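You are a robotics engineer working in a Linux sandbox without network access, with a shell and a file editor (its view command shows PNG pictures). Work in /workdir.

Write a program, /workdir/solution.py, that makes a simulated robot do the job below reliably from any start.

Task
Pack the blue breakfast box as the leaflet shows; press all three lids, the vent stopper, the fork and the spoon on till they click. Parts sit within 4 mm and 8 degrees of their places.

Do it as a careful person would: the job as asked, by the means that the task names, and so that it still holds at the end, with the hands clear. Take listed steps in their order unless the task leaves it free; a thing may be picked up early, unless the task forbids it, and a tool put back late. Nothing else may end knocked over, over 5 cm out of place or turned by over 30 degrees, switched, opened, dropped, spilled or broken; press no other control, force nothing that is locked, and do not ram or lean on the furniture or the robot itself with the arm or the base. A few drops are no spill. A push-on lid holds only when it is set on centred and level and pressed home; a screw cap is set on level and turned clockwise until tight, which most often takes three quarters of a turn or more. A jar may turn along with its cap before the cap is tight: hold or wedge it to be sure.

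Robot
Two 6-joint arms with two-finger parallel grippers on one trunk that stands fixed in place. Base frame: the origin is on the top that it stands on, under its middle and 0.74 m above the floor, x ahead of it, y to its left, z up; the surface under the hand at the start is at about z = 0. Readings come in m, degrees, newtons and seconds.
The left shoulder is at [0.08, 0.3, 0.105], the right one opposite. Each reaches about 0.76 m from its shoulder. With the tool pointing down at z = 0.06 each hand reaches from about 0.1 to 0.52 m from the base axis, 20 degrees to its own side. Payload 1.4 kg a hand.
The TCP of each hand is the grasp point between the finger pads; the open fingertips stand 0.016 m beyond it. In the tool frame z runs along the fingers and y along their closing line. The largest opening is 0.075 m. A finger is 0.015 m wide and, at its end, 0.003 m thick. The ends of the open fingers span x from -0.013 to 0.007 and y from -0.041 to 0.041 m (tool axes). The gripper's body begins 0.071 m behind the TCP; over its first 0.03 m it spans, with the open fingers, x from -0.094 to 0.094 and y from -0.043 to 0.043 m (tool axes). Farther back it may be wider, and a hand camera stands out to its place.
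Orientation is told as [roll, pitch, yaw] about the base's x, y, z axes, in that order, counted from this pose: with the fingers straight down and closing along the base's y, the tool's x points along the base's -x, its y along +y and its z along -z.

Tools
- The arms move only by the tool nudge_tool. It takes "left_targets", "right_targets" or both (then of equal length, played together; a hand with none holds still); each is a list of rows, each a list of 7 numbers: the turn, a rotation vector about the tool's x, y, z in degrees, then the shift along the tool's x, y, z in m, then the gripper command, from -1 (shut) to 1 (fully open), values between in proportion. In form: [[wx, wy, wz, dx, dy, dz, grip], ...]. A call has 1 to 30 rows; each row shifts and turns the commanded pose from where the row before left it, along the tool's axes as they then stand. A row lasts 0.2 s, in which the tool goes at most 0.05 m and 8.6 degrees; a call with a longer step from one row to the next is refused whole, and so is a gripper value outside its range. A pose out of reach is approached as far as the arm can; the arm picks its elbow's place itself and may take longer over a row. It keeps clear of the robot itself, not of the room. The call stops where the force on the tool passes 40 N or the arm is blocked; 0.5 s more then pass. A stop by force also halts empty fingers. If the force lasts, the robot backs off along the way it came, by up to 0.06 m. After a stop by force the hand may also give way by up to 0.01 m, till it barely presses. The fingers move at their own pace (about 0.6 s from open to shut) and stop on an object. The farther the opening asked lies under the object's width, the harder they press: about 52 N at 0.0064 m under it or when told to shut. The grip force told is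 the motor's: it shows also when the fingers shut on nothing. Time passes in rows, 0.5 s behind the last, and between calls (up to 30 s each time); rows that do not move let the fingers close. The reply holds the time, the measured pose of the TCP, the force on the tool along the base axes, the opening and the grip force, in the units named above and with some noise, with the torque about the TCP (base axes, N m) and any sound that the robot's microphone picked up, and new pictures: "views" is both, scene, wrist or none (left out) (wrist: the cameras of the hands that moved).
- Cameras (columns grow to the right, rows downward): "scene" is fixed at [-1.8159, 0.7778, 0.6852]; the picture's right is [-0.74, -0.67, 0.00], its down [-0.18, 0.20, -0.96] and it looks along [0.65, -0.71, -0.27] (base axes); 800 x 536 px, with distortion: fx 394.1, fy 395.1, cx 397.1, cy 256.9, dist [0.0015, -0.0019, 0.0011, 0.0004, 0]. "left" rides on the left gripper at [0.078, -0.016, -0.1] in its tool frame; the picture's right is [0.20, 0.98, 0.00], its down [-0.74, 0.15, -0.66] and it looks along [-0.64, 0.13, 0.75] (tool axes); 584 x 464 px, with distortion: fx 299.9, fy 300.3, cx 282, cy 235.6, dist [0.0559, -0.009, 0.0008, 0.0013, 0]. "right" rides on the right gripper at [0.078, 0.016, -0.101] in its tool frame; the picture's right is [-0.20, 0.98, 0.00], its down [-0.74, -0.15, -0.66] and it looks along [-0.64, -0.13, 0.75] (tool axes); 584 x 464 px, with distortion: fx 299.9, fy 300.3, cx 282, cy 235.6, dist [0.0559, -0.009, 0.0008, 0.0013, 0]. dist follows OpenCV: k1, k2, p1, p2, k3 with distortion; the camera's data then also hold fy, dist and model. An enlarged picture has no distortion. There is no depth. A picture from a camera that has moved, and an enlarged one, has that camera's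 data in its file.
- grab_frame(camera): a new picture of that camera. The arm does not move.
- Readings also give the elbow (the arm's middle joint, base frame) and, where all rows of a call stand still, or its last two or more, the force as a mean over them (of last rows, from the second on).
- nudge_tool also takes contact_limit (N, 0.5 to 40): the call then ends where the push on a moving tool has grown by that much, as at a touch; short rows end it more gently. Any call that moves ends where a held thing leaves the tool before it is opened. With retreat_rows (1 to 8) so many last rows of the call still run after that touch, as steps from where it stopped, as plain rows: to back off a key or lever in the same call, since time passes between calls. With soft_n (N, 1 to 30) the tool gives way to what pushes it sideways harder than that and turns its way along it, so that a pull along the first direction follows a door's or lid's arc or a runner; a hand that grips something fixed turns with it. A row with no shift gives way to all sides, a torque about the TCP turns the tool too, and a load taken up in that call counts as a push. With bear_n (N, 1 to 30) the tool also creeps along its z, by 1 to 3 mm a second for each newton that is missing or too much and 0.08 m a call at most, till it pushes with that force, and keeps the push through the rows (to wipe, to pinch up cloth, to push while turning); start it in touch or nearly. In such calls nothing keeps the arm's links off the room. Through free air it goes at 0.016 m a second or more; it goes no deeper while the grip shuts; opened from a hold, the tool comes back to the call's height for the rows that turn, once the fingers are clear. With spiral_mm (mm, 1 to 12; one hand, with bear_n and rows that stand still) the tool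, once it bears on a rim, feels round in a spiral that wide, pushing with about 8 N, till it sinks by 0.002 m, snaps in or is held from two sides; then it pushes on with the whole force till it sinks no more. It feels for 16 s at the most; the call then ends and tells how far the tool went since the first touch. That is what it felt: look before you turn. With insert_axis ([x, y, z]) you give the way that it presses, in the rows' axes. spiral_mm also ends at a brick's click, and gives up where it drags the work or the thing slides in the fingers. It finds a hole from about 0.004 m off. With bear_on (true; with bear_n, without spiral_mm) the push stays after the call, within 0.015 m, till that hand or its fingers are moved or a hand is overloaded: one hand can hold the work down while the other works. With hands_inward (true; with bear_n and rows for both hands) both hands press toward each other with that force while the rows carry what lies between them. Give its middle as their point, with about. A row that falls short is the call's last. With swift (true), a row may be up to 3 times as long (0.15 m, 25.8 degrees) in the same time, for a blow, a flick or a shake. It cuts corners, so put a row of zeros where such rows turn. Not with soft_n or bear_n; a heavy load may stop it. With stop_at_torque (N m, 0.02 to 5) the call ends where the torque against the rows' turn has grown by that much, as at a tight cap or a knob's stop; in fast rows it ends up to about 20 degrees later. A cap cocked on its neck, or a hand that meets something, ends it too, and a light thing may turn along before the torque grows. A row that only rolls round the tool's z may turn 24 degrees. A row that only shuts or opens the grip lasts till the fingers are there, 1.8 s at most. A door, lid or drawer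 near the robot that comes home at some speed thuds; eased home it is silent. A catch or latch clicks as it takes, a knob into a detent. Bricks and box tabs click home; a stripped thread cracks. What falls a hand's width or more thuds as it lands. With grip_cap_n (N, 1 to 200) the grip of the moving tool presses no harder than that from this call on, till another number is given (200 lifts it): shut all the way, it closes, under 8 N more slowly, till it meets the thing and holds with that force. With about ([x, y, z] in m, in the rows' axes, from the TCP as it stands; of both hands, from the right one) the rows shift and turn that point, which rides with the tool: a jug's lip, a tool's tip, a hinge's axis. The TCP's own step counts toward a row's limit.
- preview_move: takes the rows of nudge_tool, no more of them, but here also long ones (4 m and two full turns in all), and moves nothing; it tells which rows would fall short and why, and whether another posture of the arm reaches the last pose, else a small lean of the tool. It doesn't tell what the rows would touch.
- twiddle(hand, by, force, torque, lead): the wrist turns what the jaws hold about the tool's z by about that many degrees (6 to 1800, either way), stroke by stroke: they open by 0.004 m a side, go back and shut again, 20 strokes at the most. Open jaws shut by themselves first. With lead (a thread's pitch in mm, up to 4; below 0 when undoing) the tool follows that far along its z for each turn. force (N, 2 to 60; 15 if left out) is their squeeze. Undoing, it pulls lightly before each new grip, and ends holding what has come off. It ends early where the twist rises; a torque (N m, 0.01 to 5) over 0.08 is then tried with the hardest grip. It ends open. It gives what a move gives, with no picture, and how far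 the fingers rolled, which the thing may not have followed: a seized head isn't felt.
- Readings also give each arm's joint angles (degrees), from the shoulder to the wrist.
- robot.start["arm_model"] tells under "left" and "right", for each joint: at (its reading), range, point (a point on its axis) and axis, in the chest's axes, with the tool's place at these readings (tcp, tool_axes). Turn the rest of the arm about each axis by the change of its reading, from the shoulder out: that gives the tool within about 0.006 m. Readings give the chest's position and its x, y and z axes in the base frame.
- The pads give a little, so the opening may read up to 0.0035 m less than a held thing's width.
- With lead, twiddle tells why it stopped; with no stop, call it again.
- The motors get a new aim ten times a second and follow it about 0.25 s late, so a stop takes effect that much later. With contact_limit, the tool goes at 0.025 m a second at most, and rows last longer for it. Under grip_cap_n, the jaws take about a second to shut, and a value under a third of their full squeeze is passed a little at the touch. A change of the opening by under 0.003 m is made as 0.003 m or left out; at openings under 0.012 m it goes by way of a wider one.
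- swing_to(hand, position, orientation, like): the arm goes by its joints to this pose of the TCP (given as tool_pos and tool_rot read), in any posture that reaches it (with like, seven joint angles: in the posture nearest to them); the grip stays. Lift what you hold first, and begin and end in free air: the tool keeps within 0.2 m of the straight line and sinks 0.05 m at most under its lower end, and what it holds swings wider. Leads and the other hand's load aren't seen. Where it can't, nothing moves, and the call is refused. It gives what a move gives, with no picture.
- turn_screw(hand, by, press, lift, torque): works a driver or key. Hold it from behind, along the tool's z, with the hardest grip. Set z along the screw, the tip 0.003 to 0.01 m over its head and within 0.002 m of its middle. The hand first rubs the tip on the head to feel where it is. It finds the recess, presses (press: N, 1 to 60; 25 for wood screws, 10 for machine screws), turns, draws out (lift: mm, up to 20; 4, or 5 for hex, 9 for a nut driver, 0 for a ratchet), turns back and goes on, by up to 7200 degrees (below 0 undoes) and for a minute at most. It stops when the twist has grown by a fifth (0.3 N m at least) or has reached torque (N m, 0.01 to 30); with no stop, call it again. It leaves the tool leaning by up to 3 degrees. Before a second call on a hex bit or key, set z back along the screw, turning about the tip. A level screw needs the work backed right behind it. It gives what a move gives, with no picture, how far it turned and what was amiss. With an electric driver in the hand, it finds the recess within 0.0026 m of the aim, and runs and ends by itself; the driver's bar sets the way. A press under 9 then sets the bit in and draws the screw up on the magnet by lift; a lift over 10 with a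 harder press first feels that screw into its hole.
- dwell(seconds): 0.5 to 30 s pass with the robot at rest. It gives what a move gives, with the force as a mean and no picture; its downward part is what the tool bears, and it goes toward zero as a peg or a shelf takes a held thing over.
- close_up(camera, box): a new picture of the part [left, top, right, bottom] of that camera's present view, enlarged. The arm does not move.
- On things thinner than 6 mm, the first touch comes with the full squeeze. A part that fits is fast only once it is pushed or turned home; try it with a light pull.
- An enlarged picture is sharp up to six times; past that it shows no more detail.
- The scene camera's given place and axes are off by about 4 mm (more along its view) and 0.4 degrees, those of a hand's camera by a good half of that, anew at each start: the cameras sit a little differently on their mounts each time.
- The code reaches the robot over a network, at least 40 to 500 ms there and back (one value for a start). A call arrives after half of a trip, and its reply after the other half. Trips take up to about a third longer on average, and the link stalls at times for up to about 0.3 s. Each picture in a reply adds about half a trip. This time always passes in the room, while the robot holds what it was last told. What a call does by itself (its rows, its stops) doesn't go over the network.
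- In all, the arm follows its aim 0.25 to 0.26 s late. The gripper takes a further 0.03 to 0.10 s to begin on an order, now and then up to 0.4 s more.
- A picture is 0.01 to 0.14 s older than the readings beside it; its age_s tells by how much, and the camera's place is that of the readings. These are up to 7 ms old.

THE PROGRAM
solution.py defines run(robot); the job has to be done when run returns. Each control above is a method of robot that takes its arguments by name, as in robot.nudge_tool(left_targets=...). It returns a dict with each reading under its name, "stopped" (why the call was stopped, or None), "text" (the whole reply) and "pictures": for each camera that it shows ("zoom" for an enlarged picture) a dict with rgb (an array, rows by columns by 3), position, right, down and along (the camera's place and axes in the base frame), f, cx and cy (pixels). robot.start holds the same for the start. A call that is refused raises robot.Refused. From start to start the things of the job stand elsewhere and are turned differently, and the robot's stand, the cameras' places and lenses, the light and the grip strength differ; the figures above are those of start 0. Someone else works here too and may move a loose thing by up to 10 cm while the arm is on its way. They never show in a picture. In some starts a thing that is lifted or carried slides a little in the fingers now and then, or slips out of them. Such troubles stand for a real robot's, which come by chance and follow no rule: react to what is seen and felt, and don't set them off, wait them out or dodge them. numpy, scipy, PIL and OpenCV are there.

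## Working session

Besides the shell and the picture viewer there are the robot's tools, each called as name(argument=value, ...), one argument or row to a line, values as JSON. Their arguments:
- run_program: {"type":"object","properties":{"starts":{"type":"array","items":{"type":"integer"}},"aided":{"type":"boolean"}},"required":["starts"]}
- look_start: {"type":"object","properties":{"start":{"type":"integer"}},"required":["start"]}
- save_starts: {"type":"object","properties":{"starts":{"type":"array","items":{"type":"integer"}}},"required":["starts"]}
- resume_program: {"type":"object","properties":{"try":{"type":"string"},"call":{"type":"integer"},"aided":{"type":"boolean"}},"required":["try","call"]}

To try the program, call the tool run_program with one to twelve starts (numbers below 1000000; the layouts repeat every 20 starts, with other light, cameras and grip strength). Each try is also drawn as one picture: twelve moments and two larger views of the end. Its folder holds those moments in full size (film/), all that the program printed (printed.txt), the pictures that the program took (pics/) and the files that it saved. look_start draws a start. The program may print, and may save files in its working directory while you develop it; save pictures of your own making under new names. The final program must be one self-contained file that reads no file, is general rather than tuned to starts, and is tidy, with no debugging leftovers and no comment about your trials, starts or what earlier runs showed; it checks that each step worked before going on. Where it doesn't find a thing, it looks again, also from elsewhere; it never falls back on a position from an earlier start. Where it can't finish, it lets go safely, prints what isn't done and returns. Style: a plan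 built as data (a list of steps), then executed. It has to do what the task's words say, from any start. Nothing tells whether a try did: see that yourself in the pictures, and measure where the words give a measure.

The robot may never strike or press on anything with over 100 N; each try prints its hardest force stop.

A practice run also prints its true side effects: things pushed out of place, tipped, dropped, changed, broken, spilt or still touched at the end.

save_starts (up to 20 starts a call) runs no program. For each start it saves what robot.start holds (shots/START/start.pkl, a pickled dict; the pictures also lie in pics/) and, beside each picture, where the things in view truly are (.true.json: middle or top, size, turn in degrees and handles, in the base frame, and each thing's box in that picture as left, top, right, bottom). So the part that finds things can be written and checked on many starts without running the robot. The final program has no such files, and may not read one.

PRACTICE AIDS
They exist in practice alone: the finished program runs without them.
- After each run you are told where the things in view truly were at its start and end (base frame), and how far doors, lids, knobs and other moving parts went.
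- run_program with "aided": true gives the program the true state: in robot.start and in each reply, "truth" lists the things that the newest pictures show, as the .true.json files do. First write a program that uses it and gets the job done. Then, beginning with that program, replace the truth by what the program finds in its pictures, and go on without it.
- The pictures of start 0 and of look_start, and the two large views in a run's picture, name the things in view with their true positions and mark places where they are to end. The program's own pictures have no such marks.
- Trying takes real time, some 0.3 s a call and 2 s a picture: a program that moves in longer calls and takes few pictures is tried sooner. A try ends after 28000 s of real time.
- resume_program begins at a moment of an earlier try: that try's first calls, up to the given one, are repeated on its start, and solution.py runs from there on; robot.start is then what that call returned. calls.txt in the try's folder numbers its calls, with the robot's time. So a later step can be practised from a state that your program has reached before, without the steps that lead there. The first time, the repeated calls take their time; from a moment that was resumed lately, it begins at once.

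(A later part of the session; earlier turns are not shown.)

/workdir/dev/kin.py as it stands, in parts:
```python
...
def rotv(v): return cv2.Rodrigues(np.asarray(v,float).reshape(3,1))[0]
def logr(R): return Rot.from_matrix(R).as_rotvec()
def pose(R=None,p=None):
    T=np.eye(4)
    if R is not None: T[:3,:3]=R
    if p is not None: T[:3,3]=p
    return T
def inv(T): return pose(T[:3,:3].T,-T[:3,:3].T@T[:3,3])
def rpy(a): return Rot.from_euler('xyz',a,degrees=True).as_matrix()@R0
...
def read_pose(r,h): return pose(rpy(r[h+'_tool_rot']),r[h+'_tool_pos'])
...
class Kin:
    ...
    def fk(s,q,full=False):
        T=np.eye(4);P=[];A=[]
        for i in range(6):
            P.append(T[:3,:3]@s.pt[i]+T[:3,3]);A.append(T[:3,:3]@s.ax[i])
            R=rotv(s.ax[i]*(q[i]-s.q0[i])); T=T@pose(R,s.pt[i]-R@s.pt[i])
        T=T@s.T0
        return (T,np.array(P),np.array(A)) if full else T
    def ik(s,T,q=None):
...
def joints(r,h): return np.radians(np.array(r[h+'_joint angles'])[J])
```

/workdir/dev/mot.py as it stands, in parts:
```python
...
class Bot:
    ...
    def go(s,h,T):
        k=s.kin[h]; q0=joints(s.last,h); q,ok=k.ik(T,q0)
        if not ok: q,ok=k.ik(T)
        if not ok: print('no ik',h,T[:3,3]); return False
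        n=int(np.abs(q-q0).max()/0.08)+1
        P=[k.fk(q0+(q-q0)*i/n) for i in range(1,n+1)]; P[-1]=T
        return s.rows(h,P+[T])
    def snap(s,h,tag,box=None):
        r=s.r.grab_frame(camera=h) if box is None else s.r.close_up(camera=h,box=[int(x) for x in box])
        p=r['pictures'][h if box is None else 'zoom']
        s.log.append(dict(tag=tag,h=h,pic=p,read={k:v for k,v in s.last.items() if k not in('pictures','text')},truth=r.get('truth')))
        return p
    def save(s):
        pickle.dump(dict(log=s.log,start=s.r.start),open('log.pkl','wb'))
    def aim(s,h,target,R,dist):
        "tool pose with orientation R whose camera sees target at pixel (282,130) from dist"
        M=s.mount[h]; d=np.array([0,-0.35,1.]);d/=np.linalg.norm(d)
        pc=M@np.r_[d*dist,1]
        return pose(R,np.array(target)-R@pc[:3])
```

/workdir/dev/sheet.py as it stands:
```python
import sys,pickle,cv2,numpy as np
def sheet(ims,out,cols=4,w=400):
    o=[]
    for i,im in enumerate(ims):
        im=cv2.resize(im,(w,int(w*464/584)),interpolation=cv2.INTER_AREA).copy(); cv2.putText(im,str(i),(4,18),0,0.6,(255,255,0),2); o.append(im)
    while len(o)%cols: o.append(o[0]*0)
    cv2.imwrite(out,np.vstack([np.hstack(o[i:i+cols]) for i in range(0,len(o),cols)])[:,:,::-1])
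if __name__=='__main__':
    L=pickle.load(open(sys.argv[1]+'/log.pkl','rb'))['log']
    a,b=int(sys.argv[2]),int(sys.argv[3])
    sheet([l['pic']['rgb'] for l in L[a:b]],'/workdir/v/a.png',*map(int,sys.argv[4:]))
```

View /workdir/v/a.png

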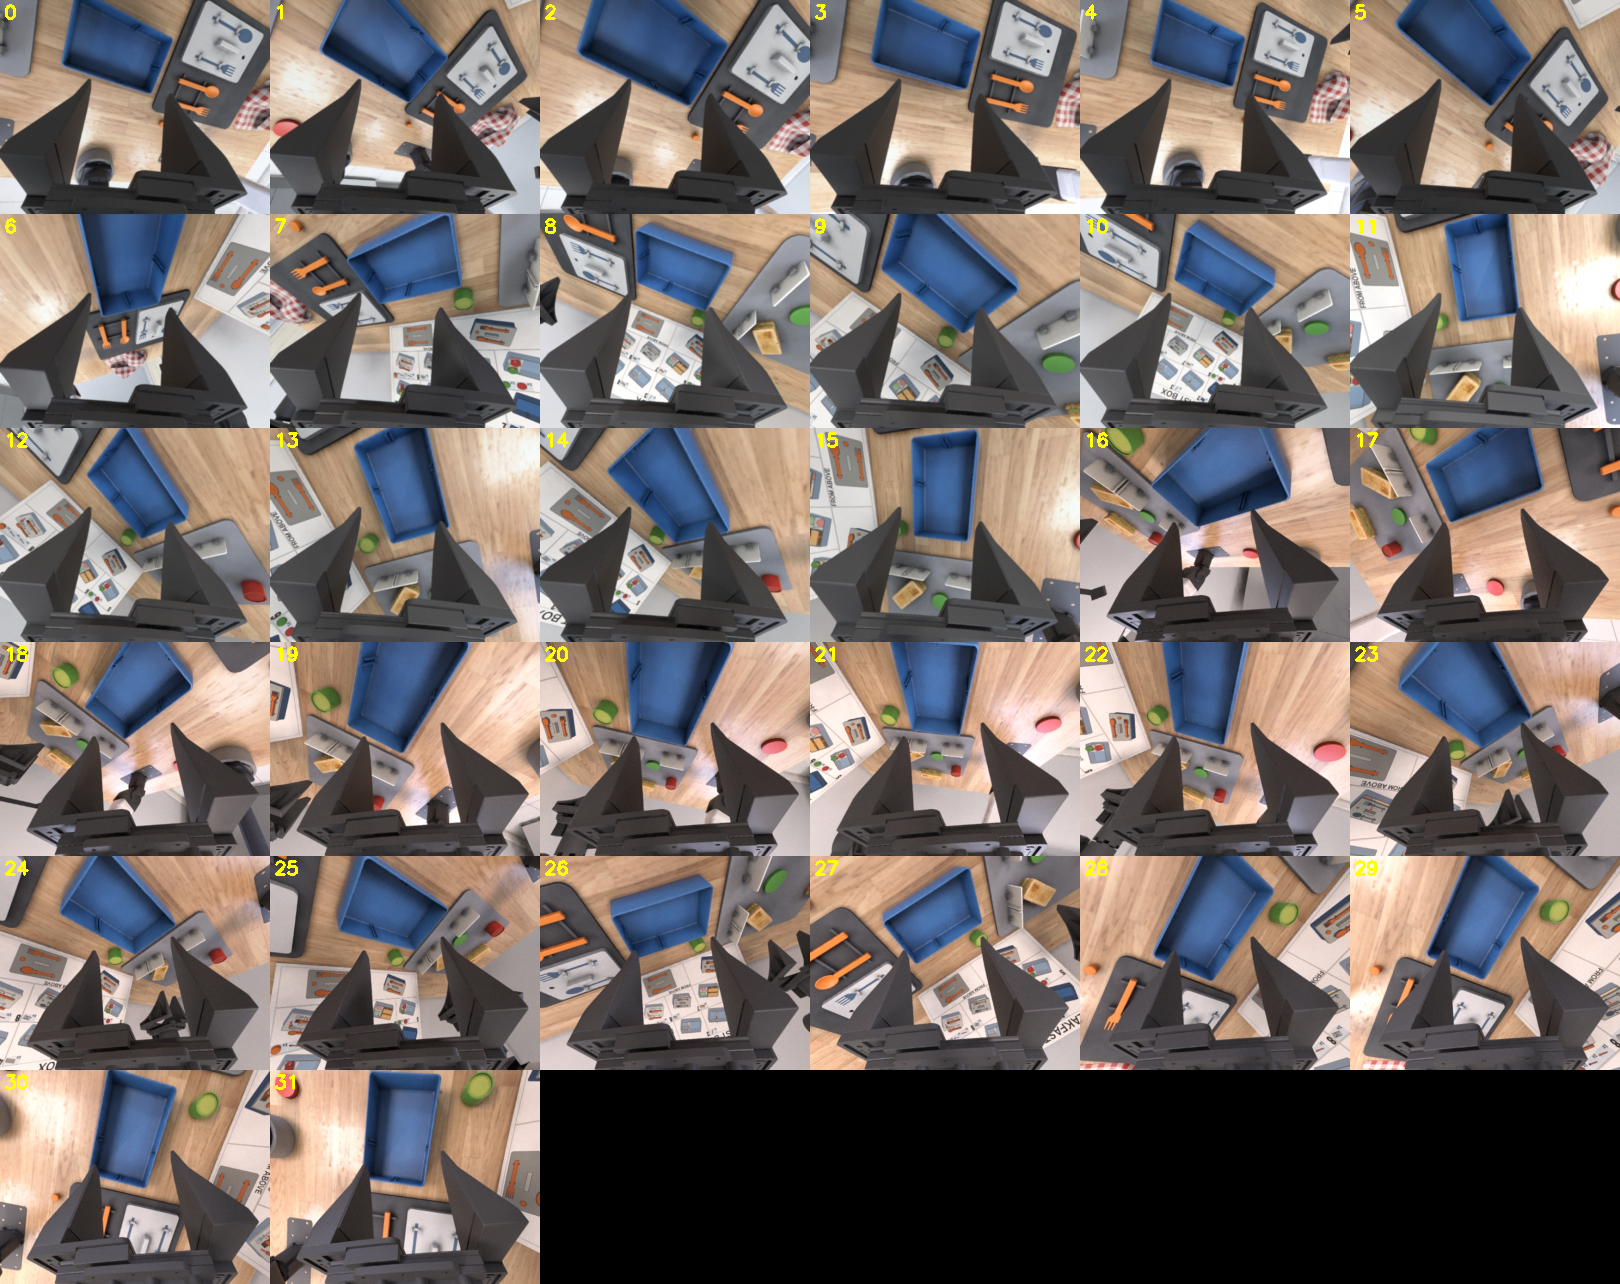

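```bash
cd /workdir/dev && cat > sfm.py <<'E'
import sys,pickle
from kin import *
from scipy.optimize import least_squares
from scipy.sparse import lil_matrix
np.set_printoptions(precision=2,suppress=True,linewidth=200)
def campose(p):
    U,_,V=np.linalg.svd(np.c_[p['right'],p['down'],p['along']]); return pose(U@V,p['position'])
def Kof(p): return np.array([[p['f'],0,p['cx']],[0,p.get('fy',p['f']),p['cy']],[0,0,1]])
def und(p,uv): return cv2.undistortPoints(np.asarray(uv,float).reshape(-1,1,2),Kof(p),np.asarray(p.get('dist',np.zeros(5)),float)).reshape(-1,2)
def sfm(L):
    sift=cv2.SIFT_create(contrastThreshold=0.012); F=[]
    for l in L:
        p=l['pic']; im=p['rgb']; g=cv2.cvtColor(im,cv2.COLOR_RGB2GRAY)
        f=cv2.GaussianBlur(im,(0,0),2).astype(float)
        m=((f[...,0]>f[...,2]*1.15)&(f[...,0]<f[...,2]*2.2)&(g>80)).astype(np.uint8)
        m=cv2.erode(m,np.ones((9,9),np.uint8))
        # rectify to the table plane with the read pose
        C=campose(p); s=0.0008
        xs,ys=np.meshgrid(np.arange(-0.05,0.6,s),np.arange(-0.35,0.4,s))
        P=(np.c_[xs.ravel(),ys.ravel(),0*xs.ravel()]-C[:3,3])@C[:3,:3]
        bad=(P[:,2]<0.05)|(np.abs(P[:,:2]).max(1)>1.1*P[:,2]); P[bad]=[5,5,1]
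        x,y=P[:,0]/P[:,2],P[:,1]/P[:,2]; k1,k2,p1,p2,_=p['dist']; r2=x*x+y*y; d=1+k1*r2+k2*r2*r2
        u=((x*d+2*p1*x*y+p2*(r2+2*x*x))*p['f']+p['cx']); v=((y*d+p1*(r2+2*y*y)+2*p2*x*y)*p['fy']+p['cy']); u[bad]=-100
        u=u.reshape(xs.shape).astype(np.float32); v=v.reshape(xs.shape).astype(np.float32)
        G=cv2.remap(g,u,v,cv2.INTER_CUBIC); M=cv2.erode(cv2.remap(m,u,v,cv2.INTER_NEAREST),np.ones((9,9),np.uint8))
        kp,de=sift.detectAndCompute(G,M)
        pt=np.array([k.pt for k in kp],np.float32)
        uv=np.c_[cv2.remap(u,pt[None,:,0],pt[None,:,1],cv2.INTER_LINEAR)[0],cv2.remap(v,pt[None,:,0],pt[None,:,1],cv2.INTER_LINEAR)[0]]
        F.append((pt*s,und(p,uv),de))
    prs=[]; bf=cv2.BFMatcher()
    for i in range(len(L)):
        for j in range(i):
            ms=[a for a,b in bf.knnMatch(F[i][2],F[j][2],k=2) if a.distance<0.8*b.distance and np.linalg.norm(F[i][0][a.queryIdx]-F[j][0][a.trainIdx])<0.07]
            if len(ms)<15: continue
            a=np.array([m.queryIdx for m in ms]);b=np.array([m.trainIdx for m in ms])
            H,inl=cv2.findHomography(F[i][0][a],F[j][0][b],cv2.RANSAC,0.001)
            if H is None or inl.sum()<15: continue
            k=np.flatnonzero(inl)[:40]; prs.append((i,j,F[i][1][a[k]],F[j][1][b[k]]))
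    I=np.concatenate([[p[0]]*len(p[2]) for p in prs]);Jx=np.concatenate([[p[1]]*len(p[2]) for p in prs])
    A=np.vstack([p[2] for p in prs]);B=np.vstack([p[3] for p in prs]);A=np.c_[A,np.ones(len(A))];B=np.c_[B,np.ones(len(B))]
    C0=np.array([campose(l['pic']) for l in L]); n=len(L)
    def poses(x):
        x=x.reshape(n,6); return Rot.from_rotvec(x[:,:3]).as_matrix()@C0[:,:3,:3],C0[:,:3,3]+x[:,3:]
    def res(x):
        R,t=poses(x); d=np.einsum('nij,nj->ni',R[I],A); X=t[I]-d*(t[I][:,2]/d[:,2])[:,None]
        Y=np.einsum('nji,nj->ni',R[Jx],X-t[Jx]); e=(Y[:,:2]/Y[:,2:]-B[:,:2])*300
        return np.r_[e.ravel(),(x.reshape(n,6)*[1,1,1,10,10,10]).ravel()]
    r=least_squares(res,np.zeros(6*n),loss='soft_l1',f_scale=0.5,x_scale=0.01,max_nfev=40)
    R,t=poses(r.x); print('pairs',len(prs),'med res',np.median(np.abs(r.fun[:2*len(A)])))
    cnt=np.bincount(np.r_[I,Jx],minlength=n)
    return [pose(R[i],t[i]) for i in range(n)],cnt
if __name__=='__main__':
    D=pickle.load(open(sys.argv[1]+'/log.pkl','rb')); L=D['log']
    C,cnt=sfm(L); pickle.dump((C,cnt),open(sys.argv[1]+'/sfm.pkl','wb'))
    for l,c,k in zip(L,C,cnt):
        c0=campose(l['pic']); T=read_pose(l['read'],l['h']); Tt=c@inv(c0)@T
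        print(l['h'][0],k,np.round(np.degrees(joints(l['read'],l['h']))),'rot',np.degrees(logr(Tt[:3,:3]@T[:3,:3].T)),'tcp',(Tt-T)[:3,3]*1000)
E
time python3 sfm.py ../runs/005_start7; python3 sfm.py ../runs/005_start12 | awk 'NR%3==1'
```

```text
pairs 135 med res 0.25317392820521784
l 215 [  67.   -3.   92.   79.  109. -102.] rot [-1.76 -2.86 -2.48] tcp [ -3.9  -13.72   6.93]
l 111 [ 53.  -1.  93.  74.  93. -96.] rot [-1.56 -3.73 -2.9 ] tcp [  1.11 -14.41   8.11]
l 204 [ 65.   2.  99.  68. 105. -94.] rot [-1.68 -2.85 -2.86] tcp [ -1.83 -15.66   6.18]
l 293 [ 82.  -9. 108.  71. 124. -92.] rot [-1.62 -2.01 -2.33] tcp [ -8.27 -14.3    4.28]
l 307 [ 86. -13. 104.  79. 125. -88.] rot [-1.45 -1.98 -2.2 ] tcp [ -8.89 -14.59   4.79]
l 280 [ 75.   8.  93.  76. 118. -70.] rot [-1.63 -1.91 -2.67] tcp [ -3.15 -16.28   2.44]
l 53 [ 56.  -3. 104.  60.  96. -45.] rot [-1.61 -3.81 -2.63] tcp [  4.25 -13.94   7.17]
l 15 [38.  5. 81. 82. 80.  6.] rot [-1.5  -5.07 -2.9 ] tcp [ 8.61 -5.75  1.71]
l 80 [40. -7. 88. 81. 81. 44.] rot [-1.35 -5.36 -2.33] tcp [ 7.41 -2.26  1.51]
l 146 [34.  5. 93. 70. 78. 60.] rot [-0.94 -5.07 -2.58] tcp [ 8.5  -1.16  0.74]
l 151 [56. -1. 83. 82. 97. 71.] rot [-1.54 -3.73 -2.67] tcp [ 4.26 -7.5   3.84]
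l 416 [ 12.  -3. 100.  76.  55.  85.] rot [ 0.47 -6.16 -2.14] tcp [ 2.94  3.22 -1.17]
l 244 [48. -4. 91. 75. 91. 86.] rot [-1.48 -4.32 -2.48] tcp [ 5.02 -3.35  4.81]
l 278 [26.  8. 84. 82. 69. 88.] rot [-0.48 -5.42 -2.56] tcp [5.23 0.34 0.41]
l 207 [ 55.  10.  87.  77. 104.  99.] rot [-1.29 -3.25 -2.83] tcp [ 3.56 -7.43  3.1 ]
l 359 [ 32. -21. 115.  61.  75. 113.] rot [-0.27 -5.54 -2.02] tcp [ 1.74 -0.73  5.95]
r 0 [  46.    6.   94.   65.   74. -103.] rot [-0.  0. -0.] tcp [-0. -0.  0.]
r 90 [ 76.  -1. 100.  66. 115. -92.] rot [1.75 1.28 1.55] tcp [ 0.98 11.4  -0.9 ]
r 66 [ 53.   8.  77.  81.  89. -87.] rot [ 2.77 -0.03  1.64] tcp [ 6.88 12.51  5.07]
r 230 [ 68.  23.  69.  82. 105. -56.] rot [2.26 1.04 1.2 ] tcp [ 4.14 12.15 -1.7 ]
r 193 [ 56.  15.  76.  76.  90. -56.] rot [2.77 0.05 1.52] tcp [ 7.16 11.19  2.  ]
r 241 [ 53.   7.  78.  79.  88. -48.] rot [ 2.81 -0.23  1.79] tcp [ 6.51 11.09  3.36]
r 229 [ 70.  18.  70.  83. 108. -36.] rot [2.29 1.   1.44] tcp [ 2.52 11.25 -1.54]
r 167 [ 45.  26.  63.  83.  77. -17.] rot [ 3.07 -0.98  1.12] tcp [9.87 8.09 2.35]
r 276 [50. 15. 70. 82. 85. -4.] rot [ 2.78 -0.66  1.37] tcp [7.   9.03 2.93]
r 140 [40. 14. 73. 82. 73. -0.] rot [ 2.96 -1.52  1.27] tcp [8.3  7.21 3.81]
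r 64 [58.  3. 84. 74. 95. 57.] rot [ 2.21 -0.7   1.66] tcp [0.25 8.55 3.3 ]
r 253 [45.  9. 73. 82. 81. 62.] rot [ 2.37 -1.49  1.65] tcp [1.45 8.81 5.44]
r 255 [41. 11. 87. 69. 80. 89.] rot [ 2.28 -1.35  1.5 ] tcp [2.89 8.73 5.94]
r 335 [39. 16. 78. 76. 75. 90.] rot [ 2.41 -1.5   1.43] tcp [3.79 8.93 7.11]
r 176 [31. 18. 75. 82. 66. 98.] rot [ 2.44 -1.82  1.36] tcp [5.9  8.73 9.21]
r 130 [ 25.  17.  83.  78.  58. 102.] rot [ 2.65 -2.21  0.9 ] tcp [8.07 5.81 9.56]
pairs 276 med res 0.1865921890570485
l 431 [  44.    1.   92.   73.   91. -104.] rot [ 1.51 -0.76 -2.37] tcp [6.07 5.76 4.7 ]
l 684 [ 67.   5.  97.  71. 117. -79.] rot [ 2.31 -0.6  -2.35] tcp [3.41 4.31 6.48]
l 436 [31. -1. 82. 82. 78. 35.] rot [ 1.38 -0.96 -2.27] tcp [-8.86  6.48  1.64]
l 446 [39.  0. 87. 76. 89. 76.] rot [ 1.58 -0.82 -2.44] tcp [-9.65  1.09  1.04]
l 809 [ 22. -14. 109.  62.  71. 104.] rot [ 1.25 -1.07 -2.1 ] tcp [-5.31 -0.63  3.86]
r 400 [ 70.   6.  92.  64. 113. -98.] rot [-2.74  1.76  2.09] tcp [  0.11  -2.31 -13.92]
r 517 [ 53.  27.  60.  81.  89. -59.] rot [-1.03  1.83  1.76] tcp [-0.33 -1.93 -8.75]
r 56 [54. 12. 73. 76. 94. 53.] rot [-1.7   1.4   2.26] tcp [-1.51 -2.22 -7.81]
r 799 [37. 27. 63. 81. 75. 88.] rot [-0.23  1.63  1.8 ] tcp [-0.29 -1.46 -4.95]
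r 787 [ 40.  29.  62.  82.  79. 101.] rot [-0.3   1.78  1.61] tcp [ 0.04 -3.83 -5.08]
real	0m14.452s
user	0m26.597s
sys	0m0.607s
```

```bash
cd /workdir/dev && cat > errfit.py <<'E'
from sfm import *
def fit(run,mode):
    D=pickle.load(open(run+'/log.pkl','rb')); L=D['log']; C,cnt=pickle.load(open(run+'/sfm.pkl','rb'))
    K={h:Kin(D['start'],h) for h in('left','right')}
    idx=[i for i in range(len(L)) if cnt[i]>60]
    pre=[]
    for i in idx:
        l=L[i];h=l['h'];q=joints(l['read'],h);F,P,A=K[h].fk(q,True); T=read_pose(l['read'],h)
        # gravity torque of a lumped wrist and hand
        g=np.array([0,0,-1.]); hand=(F@[0,0,-0.11,1])[:3]
        tau=np.array([A[j]@(np.cross(hand-P[j],g)*1.0+(np.cross(P[3]-P[j],g)*0.9 if j<3 else 0)+(np.cross(P[2]-P[j],g)*1.5 if j<2 else 0)) for j in range(6)])
        pre.append((h,q,F,T,campose(l['pic']),C[i],tau))
    def res(x,show=False):
        G=pose(rotv([0,0,x[0]]),[x[1],x[2],0]); o=[]
        for h,q,F,T,c0,c,tau in pre:
            y=x[4:22] if h=='left' else x[22:40]
            Tt=K[h].fk(q+y[:6]+y[12:18]*tau*(mode>0))@inv(F)@T
            cm=Tt@inv(T)@c0@pose(rotv(y[6:9]),y[9:12]); cc=c.copy(); cc[:3,3]*=1+x[3]; cc=G@cc
            o.append(np.r_[np.degrees(logr(cm[:3,:3]@cc[:3,:3].T))/0.1,((cm@[0,0,.25,1])-(cc@[0,0,.25,1]))[:3]*1000/0.5])
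        o=np.array(o)
        if show: print('rms deg',np.sqrt((o[:,:3]**2).mean(0))*.1,'mm',np.sqrt((o[:,3:]**2).mean(0))*.5)
        s=np.r_[[0.04]*6,[0.004]*3,[0.002]*3,[0.05]*6]
        return np.r_[o.ravel(),x[4:]/np.r_[s,s]]
    r=least_squares(res,np.zeros(40),x_scale=0.01); res(r.x,True); x=r.x
    print('gauge',np.degrees(x[0]),x[1:3]*1000,x[3])
    for y in(x[4:22],x[22:]): print('off',np.degrees(y[:6]),'mount',np.degrees(y[6:9]),y[9:12]*1000,'sag',np.degrees(y[12:]))
for run in sys.argv[1:]:
    for mode in (0,1): fit(run,mode)
E
python3 errfit.py ../runs/005_start7 ../runs/005_start12
```

```text
rms deg [0.12 0.13 0.12] mm [0.77 0.74 1.31]
gauge -1.0097204887326396 [ 7.81 -1.57] -0.004296095284859626
off [ 0.86  0.62 -1.11 -3.38  1.25 -3.33] mount [-0.09 -0.13 -0.09] [0.27 0.43 4.26] sag [ 0.  0. -0.  0.  0. -0.]
off [-1.74  0.58 -0.35 -2.32 -1.86 -1.87] mount [-0.38  0.06  0.  ] [-1.26 -0.21 -2.85] sag [0. 0. 0. 0. 0. 0.]
rms deg [0.14 0.13 0.1 ] mm [0.72 0.74 1.22]
gauge -0.9725412629599016 [ 8.97 -1.06] -0.007390134901764553
off [ 0.76  0.67 -0.34 -3.56  1.23 -3.4 ] mount [-0.16 -0.13 -0.08] [0.21 0.4  4.82] sag [ 0.   -0.28 -1.09  0.32 -1.49 -4.58]
off [-1.7   0.95 -1.12 -2.21 -1.86 -1.87] mount [-0.3   0.05  0.  ] [-1.28 -0.86 -1.76] sag [-0.   -0.34  1.06  1.44  1.36  1.85]
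rms deg [0.11 0.1  0.15] mm [0.68 0.71 1.39]
gauge -0.3297240740044401 [ 1.64 -1.67] -0.00036529082915618305
off [ 0.25  0.52 -0.34  0.27  0.85 -2.85] mount [ 0.11 -0.03 -0.  ] [ 0.8  -2.7  -7.78] sag [-0. -0.  0.  0. -0. -0.]
off [-1.22  0.82 -0.04  1.35 -1.4  -2.58] mount [-0.13  0.03 -0.08] [ 2.16 -0.89  1.95] sag [0. 0. 0. 0. 0. 0.]
rms deg [0.11 0.09 0.14] mm [0.65 0.72 1.11]
gauge -0.31989812505761994 [ 5.11 -1.5 ] -0.007681955324580969
off [ 0.16  1.17 -1.54  0.31  0.84 -2.9 ] mount [0.   0.   0.04] [ 0.62 -3.7  -5.52] sag [-0.   -0.97  2.16 -3.5  -2.26 -2.5 ]
off [-1.33  1.75 -0.15  1.38 -1.41 -2.66] mount [-0.12 -0.01 -0.12] [ 2.27 -1.73  3.84] sag [ 0.   -1.02 -0.18  0.14  0.58 -1.31]
```

```bash
cd /workdir && cat > solution.py <<'E'
import sys; sys.path.insert(0,'/workdir/dev')
from mot import *
OFF={'left':np.radians([0.86,0.62,-1.11,-3.38,1.25,-3.33]),'right':np.radians([-1.74,0.58,-0.35,-2.32,-1.86,-1.87])}
G=pose(rotv([0,0,np.radians(-1.01)]),[0.0078,-0.0016,0])
def run(robot):
    b=Bot(robot)
    def gotrue(h,T):
        k=b.kin[h]; q,ok=k.ik(T)
        if not ok: print('no ik'); return False
        return b.go(h,k.fk(q-OFF[h]))
    def zoom(h,tag,c,rad):
        C=b.kin[h].fk(joints(b.last,h)+OFF[h])@b.mount[h]; p=(inv(C)@np.r_[c,1])[:3]
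        u,v=282+300*p[0]/p[2],235+300*p[1]/p[2]; r=max(300*rad/p[2],39)
        b.snap(h,tag,[max(0,u-r*1.26),max(0,v-r),min(584,u+r*1.26),min(464,v+r)])
    def view(h,tag,c,yaw,pitch,roll,dist,rad):
        R=rotv([0,0,np.radians(yaw)])@rpy([roll,pitch,0]); T=b.aim(h,c,R,dist)
        if T[2,3]<0.09: T=b.aim(h,c,R,dist+(0.09-T[2,3])*1.3)
        if gotrue(h,T): zoom(h,tag,c,rad)
    h='left'; home=b.T(h)
    for g in (1,0.33,-0.33,-1):
        b.grip[h]=b.grip['right']=g
        b.last=robot.nudge_tool(left_targets=[[0,0,0,0,0,0,g]]*3,right_targets=[[0,0,0,0,0,0,g]]*3)
        b.snap('left','fing',[0,0,584,464]); b.snap('right','fing',[0,0,584,464])
    b.grip[h]=b.grip['right']=1
    view(h,'longdiv',[0.404,0.228,0.033],60,-10,0,0.2,0.06)
    view(h,'longdiv',[0.404,0.228,0.033],0,-10,0,0.2,0.06)
    view(h,'shortdiv',[0.259,0.23,0.033],70,-20,0,0.2,0.045)
    view(h,'pot',[0.234,0.395,0.028],0,-25,0,0.2,0.035)
    view(h,'potlid',[0.314,0.31,0.015],0,-25,0,0.2,0.035)
    view(h,'sand',[0.344,0.469,0.026],60,-15,0,0.2,0.06)
    view(h,'slot',[0.364,0.008,0.04],-10,0,0,0.2,0.03)
    view(h,'slot2',[0.305,-0.064,0.04],-90,0,0,0.2,0.03)
    view(h,'box',[0.305,0.029,0.03],-90,0,0,0.3,0.11)
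    # leaflet
    gotrue(h,pose(rpy([0,-55,0]),[0.40,0.03,0.2])); b.snap(h,'leaf',[0,0,584,464])
    b.go(h,home)
    h='right'; home=b.T(h)
    view(h,'lid',[0.404,-0.225,0.025],0,0,0,0.26,0.10)
    view(h,'clip',[0.366,-0.245,0.028],90,-15,0,0.18,0.02)
    view(h,'clip',[0.366,-0.245,0.028],0,-15,0,0.18,0.02)
    view(h,'lidside',[0.404,-0.225,0.025],90,-25,0,0.24,0.07)
    view(h,'cut',[0.264,-0.209,0.025],0,0,0,0.22,0.08)
    view(h,'cut',[0.264,-0.209,0.025],0,-35,0,0.22,0.08)
    view(h,'stopper',[0.165,-0.153,0.009],70,-50,0,0.2,0.02)
    # gripper from the other hand
    gotrue(h,pose(rpy([0,0,0]),[0.3,-0.08,0.12]))
    gotrue('left',pose(rotv([0,0,-1.57])@rpy([0,-70,0]),[0.3,0.10,0.14])); b.snap('left','grip',[0,0,584,464])
    gotrue(h,pose(rpy([0,0,90]),[0.3,-0.08,0.12])); b.snap('left','grip',[0,0,584,464])
    b.save()
E
```

```text
(no output)
```

run_program(
  starts=[7],
)

```text
start 7: the program ran to its end; ended at 77 s after 43 calls; force stops 0; side effects: none; picture: runs/006_start7/film.png
truly, at the start (base frame, m): blue breakfast box middle [0.305, 0.029, 0.028], turned -91.0 degrees; long divider middle [0.404, 0.228, 0.033], turned -90.0 degrees; short divider middle [0.259, 0.23, 0.033], turned 0.0 degrees; green dip pot middle [0.436, 0.117, 0.018], turned 69.0 degrees; red dip pot middle [0.234, 0.395, 0.028], turned -90.0 degrees; toasted sandwich middle [0.404, 0.295, 0.026], turned -135.0 degrees; toasted sandwich middle [0.344, 0.469, 0.026], turned -10.0 degrees; green pot lid middle [0.314, 0.31, 0.015], turned -90.0 degrees; red pot lid middle [0.039, 0.113, 0.005], turned -37.0 degrees; box lid middle [0.404, -0.225, 0.026], turned -90.0 degrees; orange vent stopper middle [0.165, -0.153, 0.009], turned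 146.0 degrees; orange fork middle [0.234, -0.209, 0.023], turned -90.0 degrees; orange spoon middle [0.294, -0.208, 0.023], turned -90.0 degrees; grey packing board middle [0.344, 0.335, 0.013], turned -90.0 degrees; black packing board middle [0.344, -0.255, 0.009], turned -90.0 degrees; napkin middle [0.326, -0.52, 0.024], its own corners [[0.333, -0.535, 0.001], [0.389, -0.601, 0.005], [0.402, -0.529, 0.031], [0.207, -0.433, 0.003]], 23% lying open
truly, at the end (base frame, m): blue breakfast box middle [0.305, 0.029, 0.028], turned -91.0 degrees; long divider middle [0.404, 0.228, 0.033], turned -90.0 degrees; short divider middle [0.259, 0.23, 0.033], turned 0.0 degrees; green dip pot middle [0.436, 0.117, 0.018], turned 69.0 degrees; red dip pot middle [0.234, 0.395, 0.028], turned -90.0 degrees; toasted sandwich middle [0.404, 0.295, 0.026], turned -135.0 degrees; toasted sandwich middle [0.344, 0.469, 0.026], turned -10.0 degrees; green pot lid middle [0.314, 0.31, 0.015], turned -90.0 degrees; red pot lid middle [0.039, 0.113, 0.005], turned -37.0 degrees; box lid middle [0.404, -0.225, 0.026], turned -90.0 degrees; orange vent stopper middle [0.165, -0.153, 0.009], turned 146.0 degrees; orange fork middle [0.234, -0.209, 0.023], turned -90.0 degrees; orange spoon middle [0.294, -0.208, 0.023], turned -90.0 degrees; black packing board middle [0.344, -0.255, 0.009], turned -90.0 degrees; grey packing board middle [0.344, 0.335, 0.013], turned -90.0 degrees; leaflet middle [0.609, 0.065, 0.133], turned -89.0 degrees
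no ik
no ik
no ik
no ik
no ik
```

```bash
cd /workdir && python3 dev/sheet.py runs/006_start7 0 40 5 320
```

```text
(no output)
```

View /workdir/v/a.png

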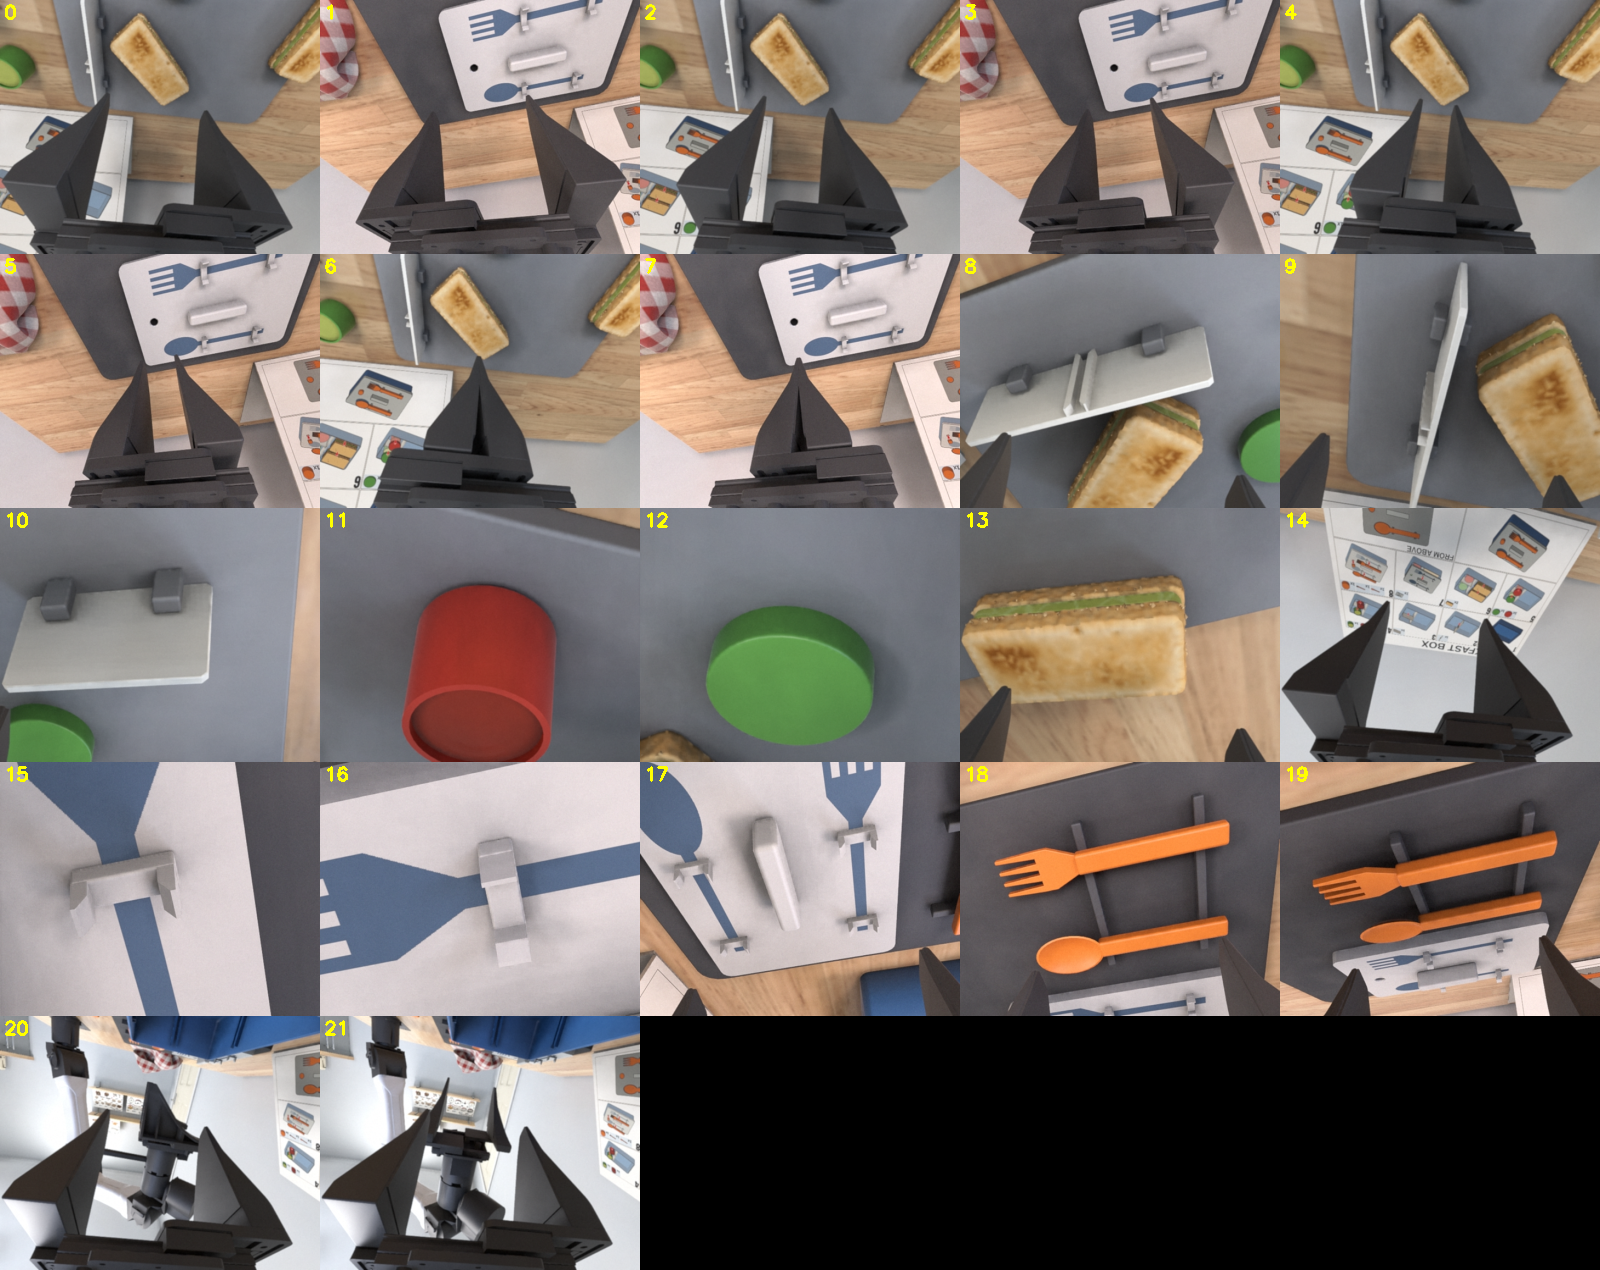

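```bash
cd /workdir && cat > solution.py <<'E'
import sys; sys.path.insert(0,'/workdir/dev')
from mot import *
OFF={'left':np.radians([0.86,0.62,-1.11,-3.38,1.25,-3.33]),'right':np.radians([-1.74,0.58,-0.35,-2.32,-1.86,-1.87])}
def run(robot):
    b=Bot(robot)
    def gotrue(h,T):
        k=b.kin[h]; q,ok=k.ik(T)
        if not ok: print('no ik',T[:3,3]); return False
        return b.go(h,k.fk(q-OFF[h]))
    def zoom(h,tag,c,rad):
        C=b.kin[h].fk(joints(b.last,h)+OFF[h])@b.mount[h]; p=(inv(C)@np.r_[c,1])[:3]
        u,v=282+300*p[0]/p[2],235+300*p[1]/p[2]; r=max(300*rad/p[2],39)
        b.snap(h,tag,[max(0,u-r*1.26),max(0,v-r),min(584,u+r*1.26),min(464,v+r)])
    def view(h,tag,c,yaw,pitch,roll,dist,rad,zmin=0.09):
        R=rotv([0,0,np.radians(yaw)])@rpy([roll,pitch,0]); T=b.aim(h,c,R,dist)
        if T[2,3]<zmin: T=b.aim(h,c,R,dist+(zmin-T[2,3])*1.3)
        if gotrue(h,T): zoom(h,tag,c,rad)
    h='left'; home=b.T(h)
    view(h,'slot',[0.364,0.008,0.04],-20,-15,0,0.19,0.03)
    view(h,'slot',[0.246,0.010,0.04],-140,-15,0,0.19,0.03)
    view(h,'slot2',[0.305,-0.064,0.04],-90,-20,0,0.19,0.03)
    view(h,'box',[0.305,0.029,0.03],-90,-15,0,0.27,0.11)
    view(h,'box',[0.305,0.029,0.03],0,-15,0,0.27,0.11)
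    gotrue(h,pose(rpy([0,-70,0]),[0.42,0.1,0.26])); b.snap(h,'leaf',[0,0,584,464])
    b.go(h,home)
    h='right'; home=b.T(h)
    view(h,'lid',[0.404,-0.225,0.025],0,-12,0,0.25,0.10)
    view(h,'lid',[0.404,-0.225,0.025],90,0,0,0.25,0.10)
    view(h,'hole',[0.404,-0.30,0.02],0,-12,0,0.18,0.02)
    view(h,'stopper',[0.165,-0.153,0.009],100,-35,0,0.2,0.02,0.06)
    gotrue(h,pose(rpy([0,0,0]),[0.3,-0.2,0.12]))
    gotrue('left',pose(rotv([0,0,-1.57])@rpy([0,-72,0]),[0.31,0.10,0.13]))
    for yaw in (0,90):
        gotrue(h,pose(rpy([0,0,yaw]),[0.3,-0.12,0.08]))
        zoom('left','grip',[0.3,-0.12,0.14],0.11); zoom('left','grip',[0.3,-0.12,0.09],0.045)
    b.save()
    for i,bx in enumerate(([535,28,610,85],[366,60,430,115],[412,68,475,122],[465,75,528,130],[478,128,545,182])):
        cv2.imwrite(f'leaf{i}.png',robot.close_up(camera='scene',box=bx)['pictures']['zoom']['rgb'][:,:,::-1])
E
```

```text
(no output)
```

run_program(
  starts=[7],
)

```text
start 7: the program ran to its end; ended at 51 s after 32 calls; force stops 0; side effects: none; picture: runs/007_start7/film.png
truly, at the start (base frame, m): blue breakfast box middle [0.305, 0.029, 0.028], turned -91.0 degrees; long divider middle [0.404, 0.228, 0.033], turned -90.0 degrees; short divider middle [0.259, 0.23, 0.033], turned 0.0 degrees; green dip pot middle [0.436, 0.117, 0.018], turned 69.0 degrees; red dip pot middle [0.234, 0.395, 0.028], turned -90.0 degrees; toasted sandwich middle [0.404, 0.295, 0.026], turned -135.0 degrees; toasted sandwich middle [0.344, 0.469, 0.026], turned -10.0 degrees; green pot lid middle [0.314, 0.31, 0.015], turned -90.0 degrees; red pot lid middle [0.039, 0.113, 0.005], turned -37.0 degrees; box lid middle [0.404, -0.225, 0.026], turned -90.0 degrees; orange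 vent stopper middle [0.165, -0.153, 0.009], turned 146.0 degrees; orange fork middle [0.234, -0.209, 0.023], turned -90.0 degrees; orange spoon middle [0.294, -0.208, 0.023], turned -90.0 degrees; grey packing board middle [0.344, 0.335, 0.013], turned -90.0 degrees; black packing board middle [0.344, -0.255, 0.009], turned -90.0 degrees; napkin middle [0.326, -0.52, 0.024], its own corners [[0.333, -0.535, 0.001], [0.389, -0.601, 0.005], [0.402, -0.529, 0.031], [0.207, -0.433, 0.003]], 23% lying open
truly, at the end (base frame, m): blue breakfast box middle [0.255, 0.06, 0.028], turned -91.0 degrees; long divider middle [0.404, 0.228, 0.033], turned -90.0 degrees; short divider middle [0.259, 0.23, 0.033], turned 0.0 degrees; green dip pot middle [0.436, 0.117, 0.018], turned 69.0 degrees; red dip pot middle [0.234, 0.395, 0.028], turned -90.0 degrees; toasted sandwich middle [0.404, 0.295, 0.026], turned -135.0 degrees; toasted sandwich middle [0.344, 0.469, 0.026], turned -10.0 degrees; green pot lid middle [0.314, 0.31, 0.015], turned -90.0 degrees; red pot lid middle [0.039, 0.113, 0.005], turned -37.0 degrees; box lid middle [0.404, -0.225, 0.026], turned -90.0 degrees; orange vent stopper middle [0.165, -0.153, 0.009], turned 146.0 degrees; orange fork middle [0.234, -0.209, 0.023], turned -90.0 degrees; orange spoon middle [0.294, -0.208, 0.023], turned -90.0 degrees; black packing board middle [0.344, -0.255, 0.009], turned -90.0 degrees; grey packing board middle [0.344, 0.335, 0.013], turned -90.0 degrees; leaflet middle [0.609, 0.065, 0.133], turned -89.0 degrees
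no ik right [ 0.3877118  -0.23489412  0.16025078]
```

```bash
cd /workdir && python3 dev/sheet.py runs/007_start7 0 40 4 460
```

```text
(no output)
```

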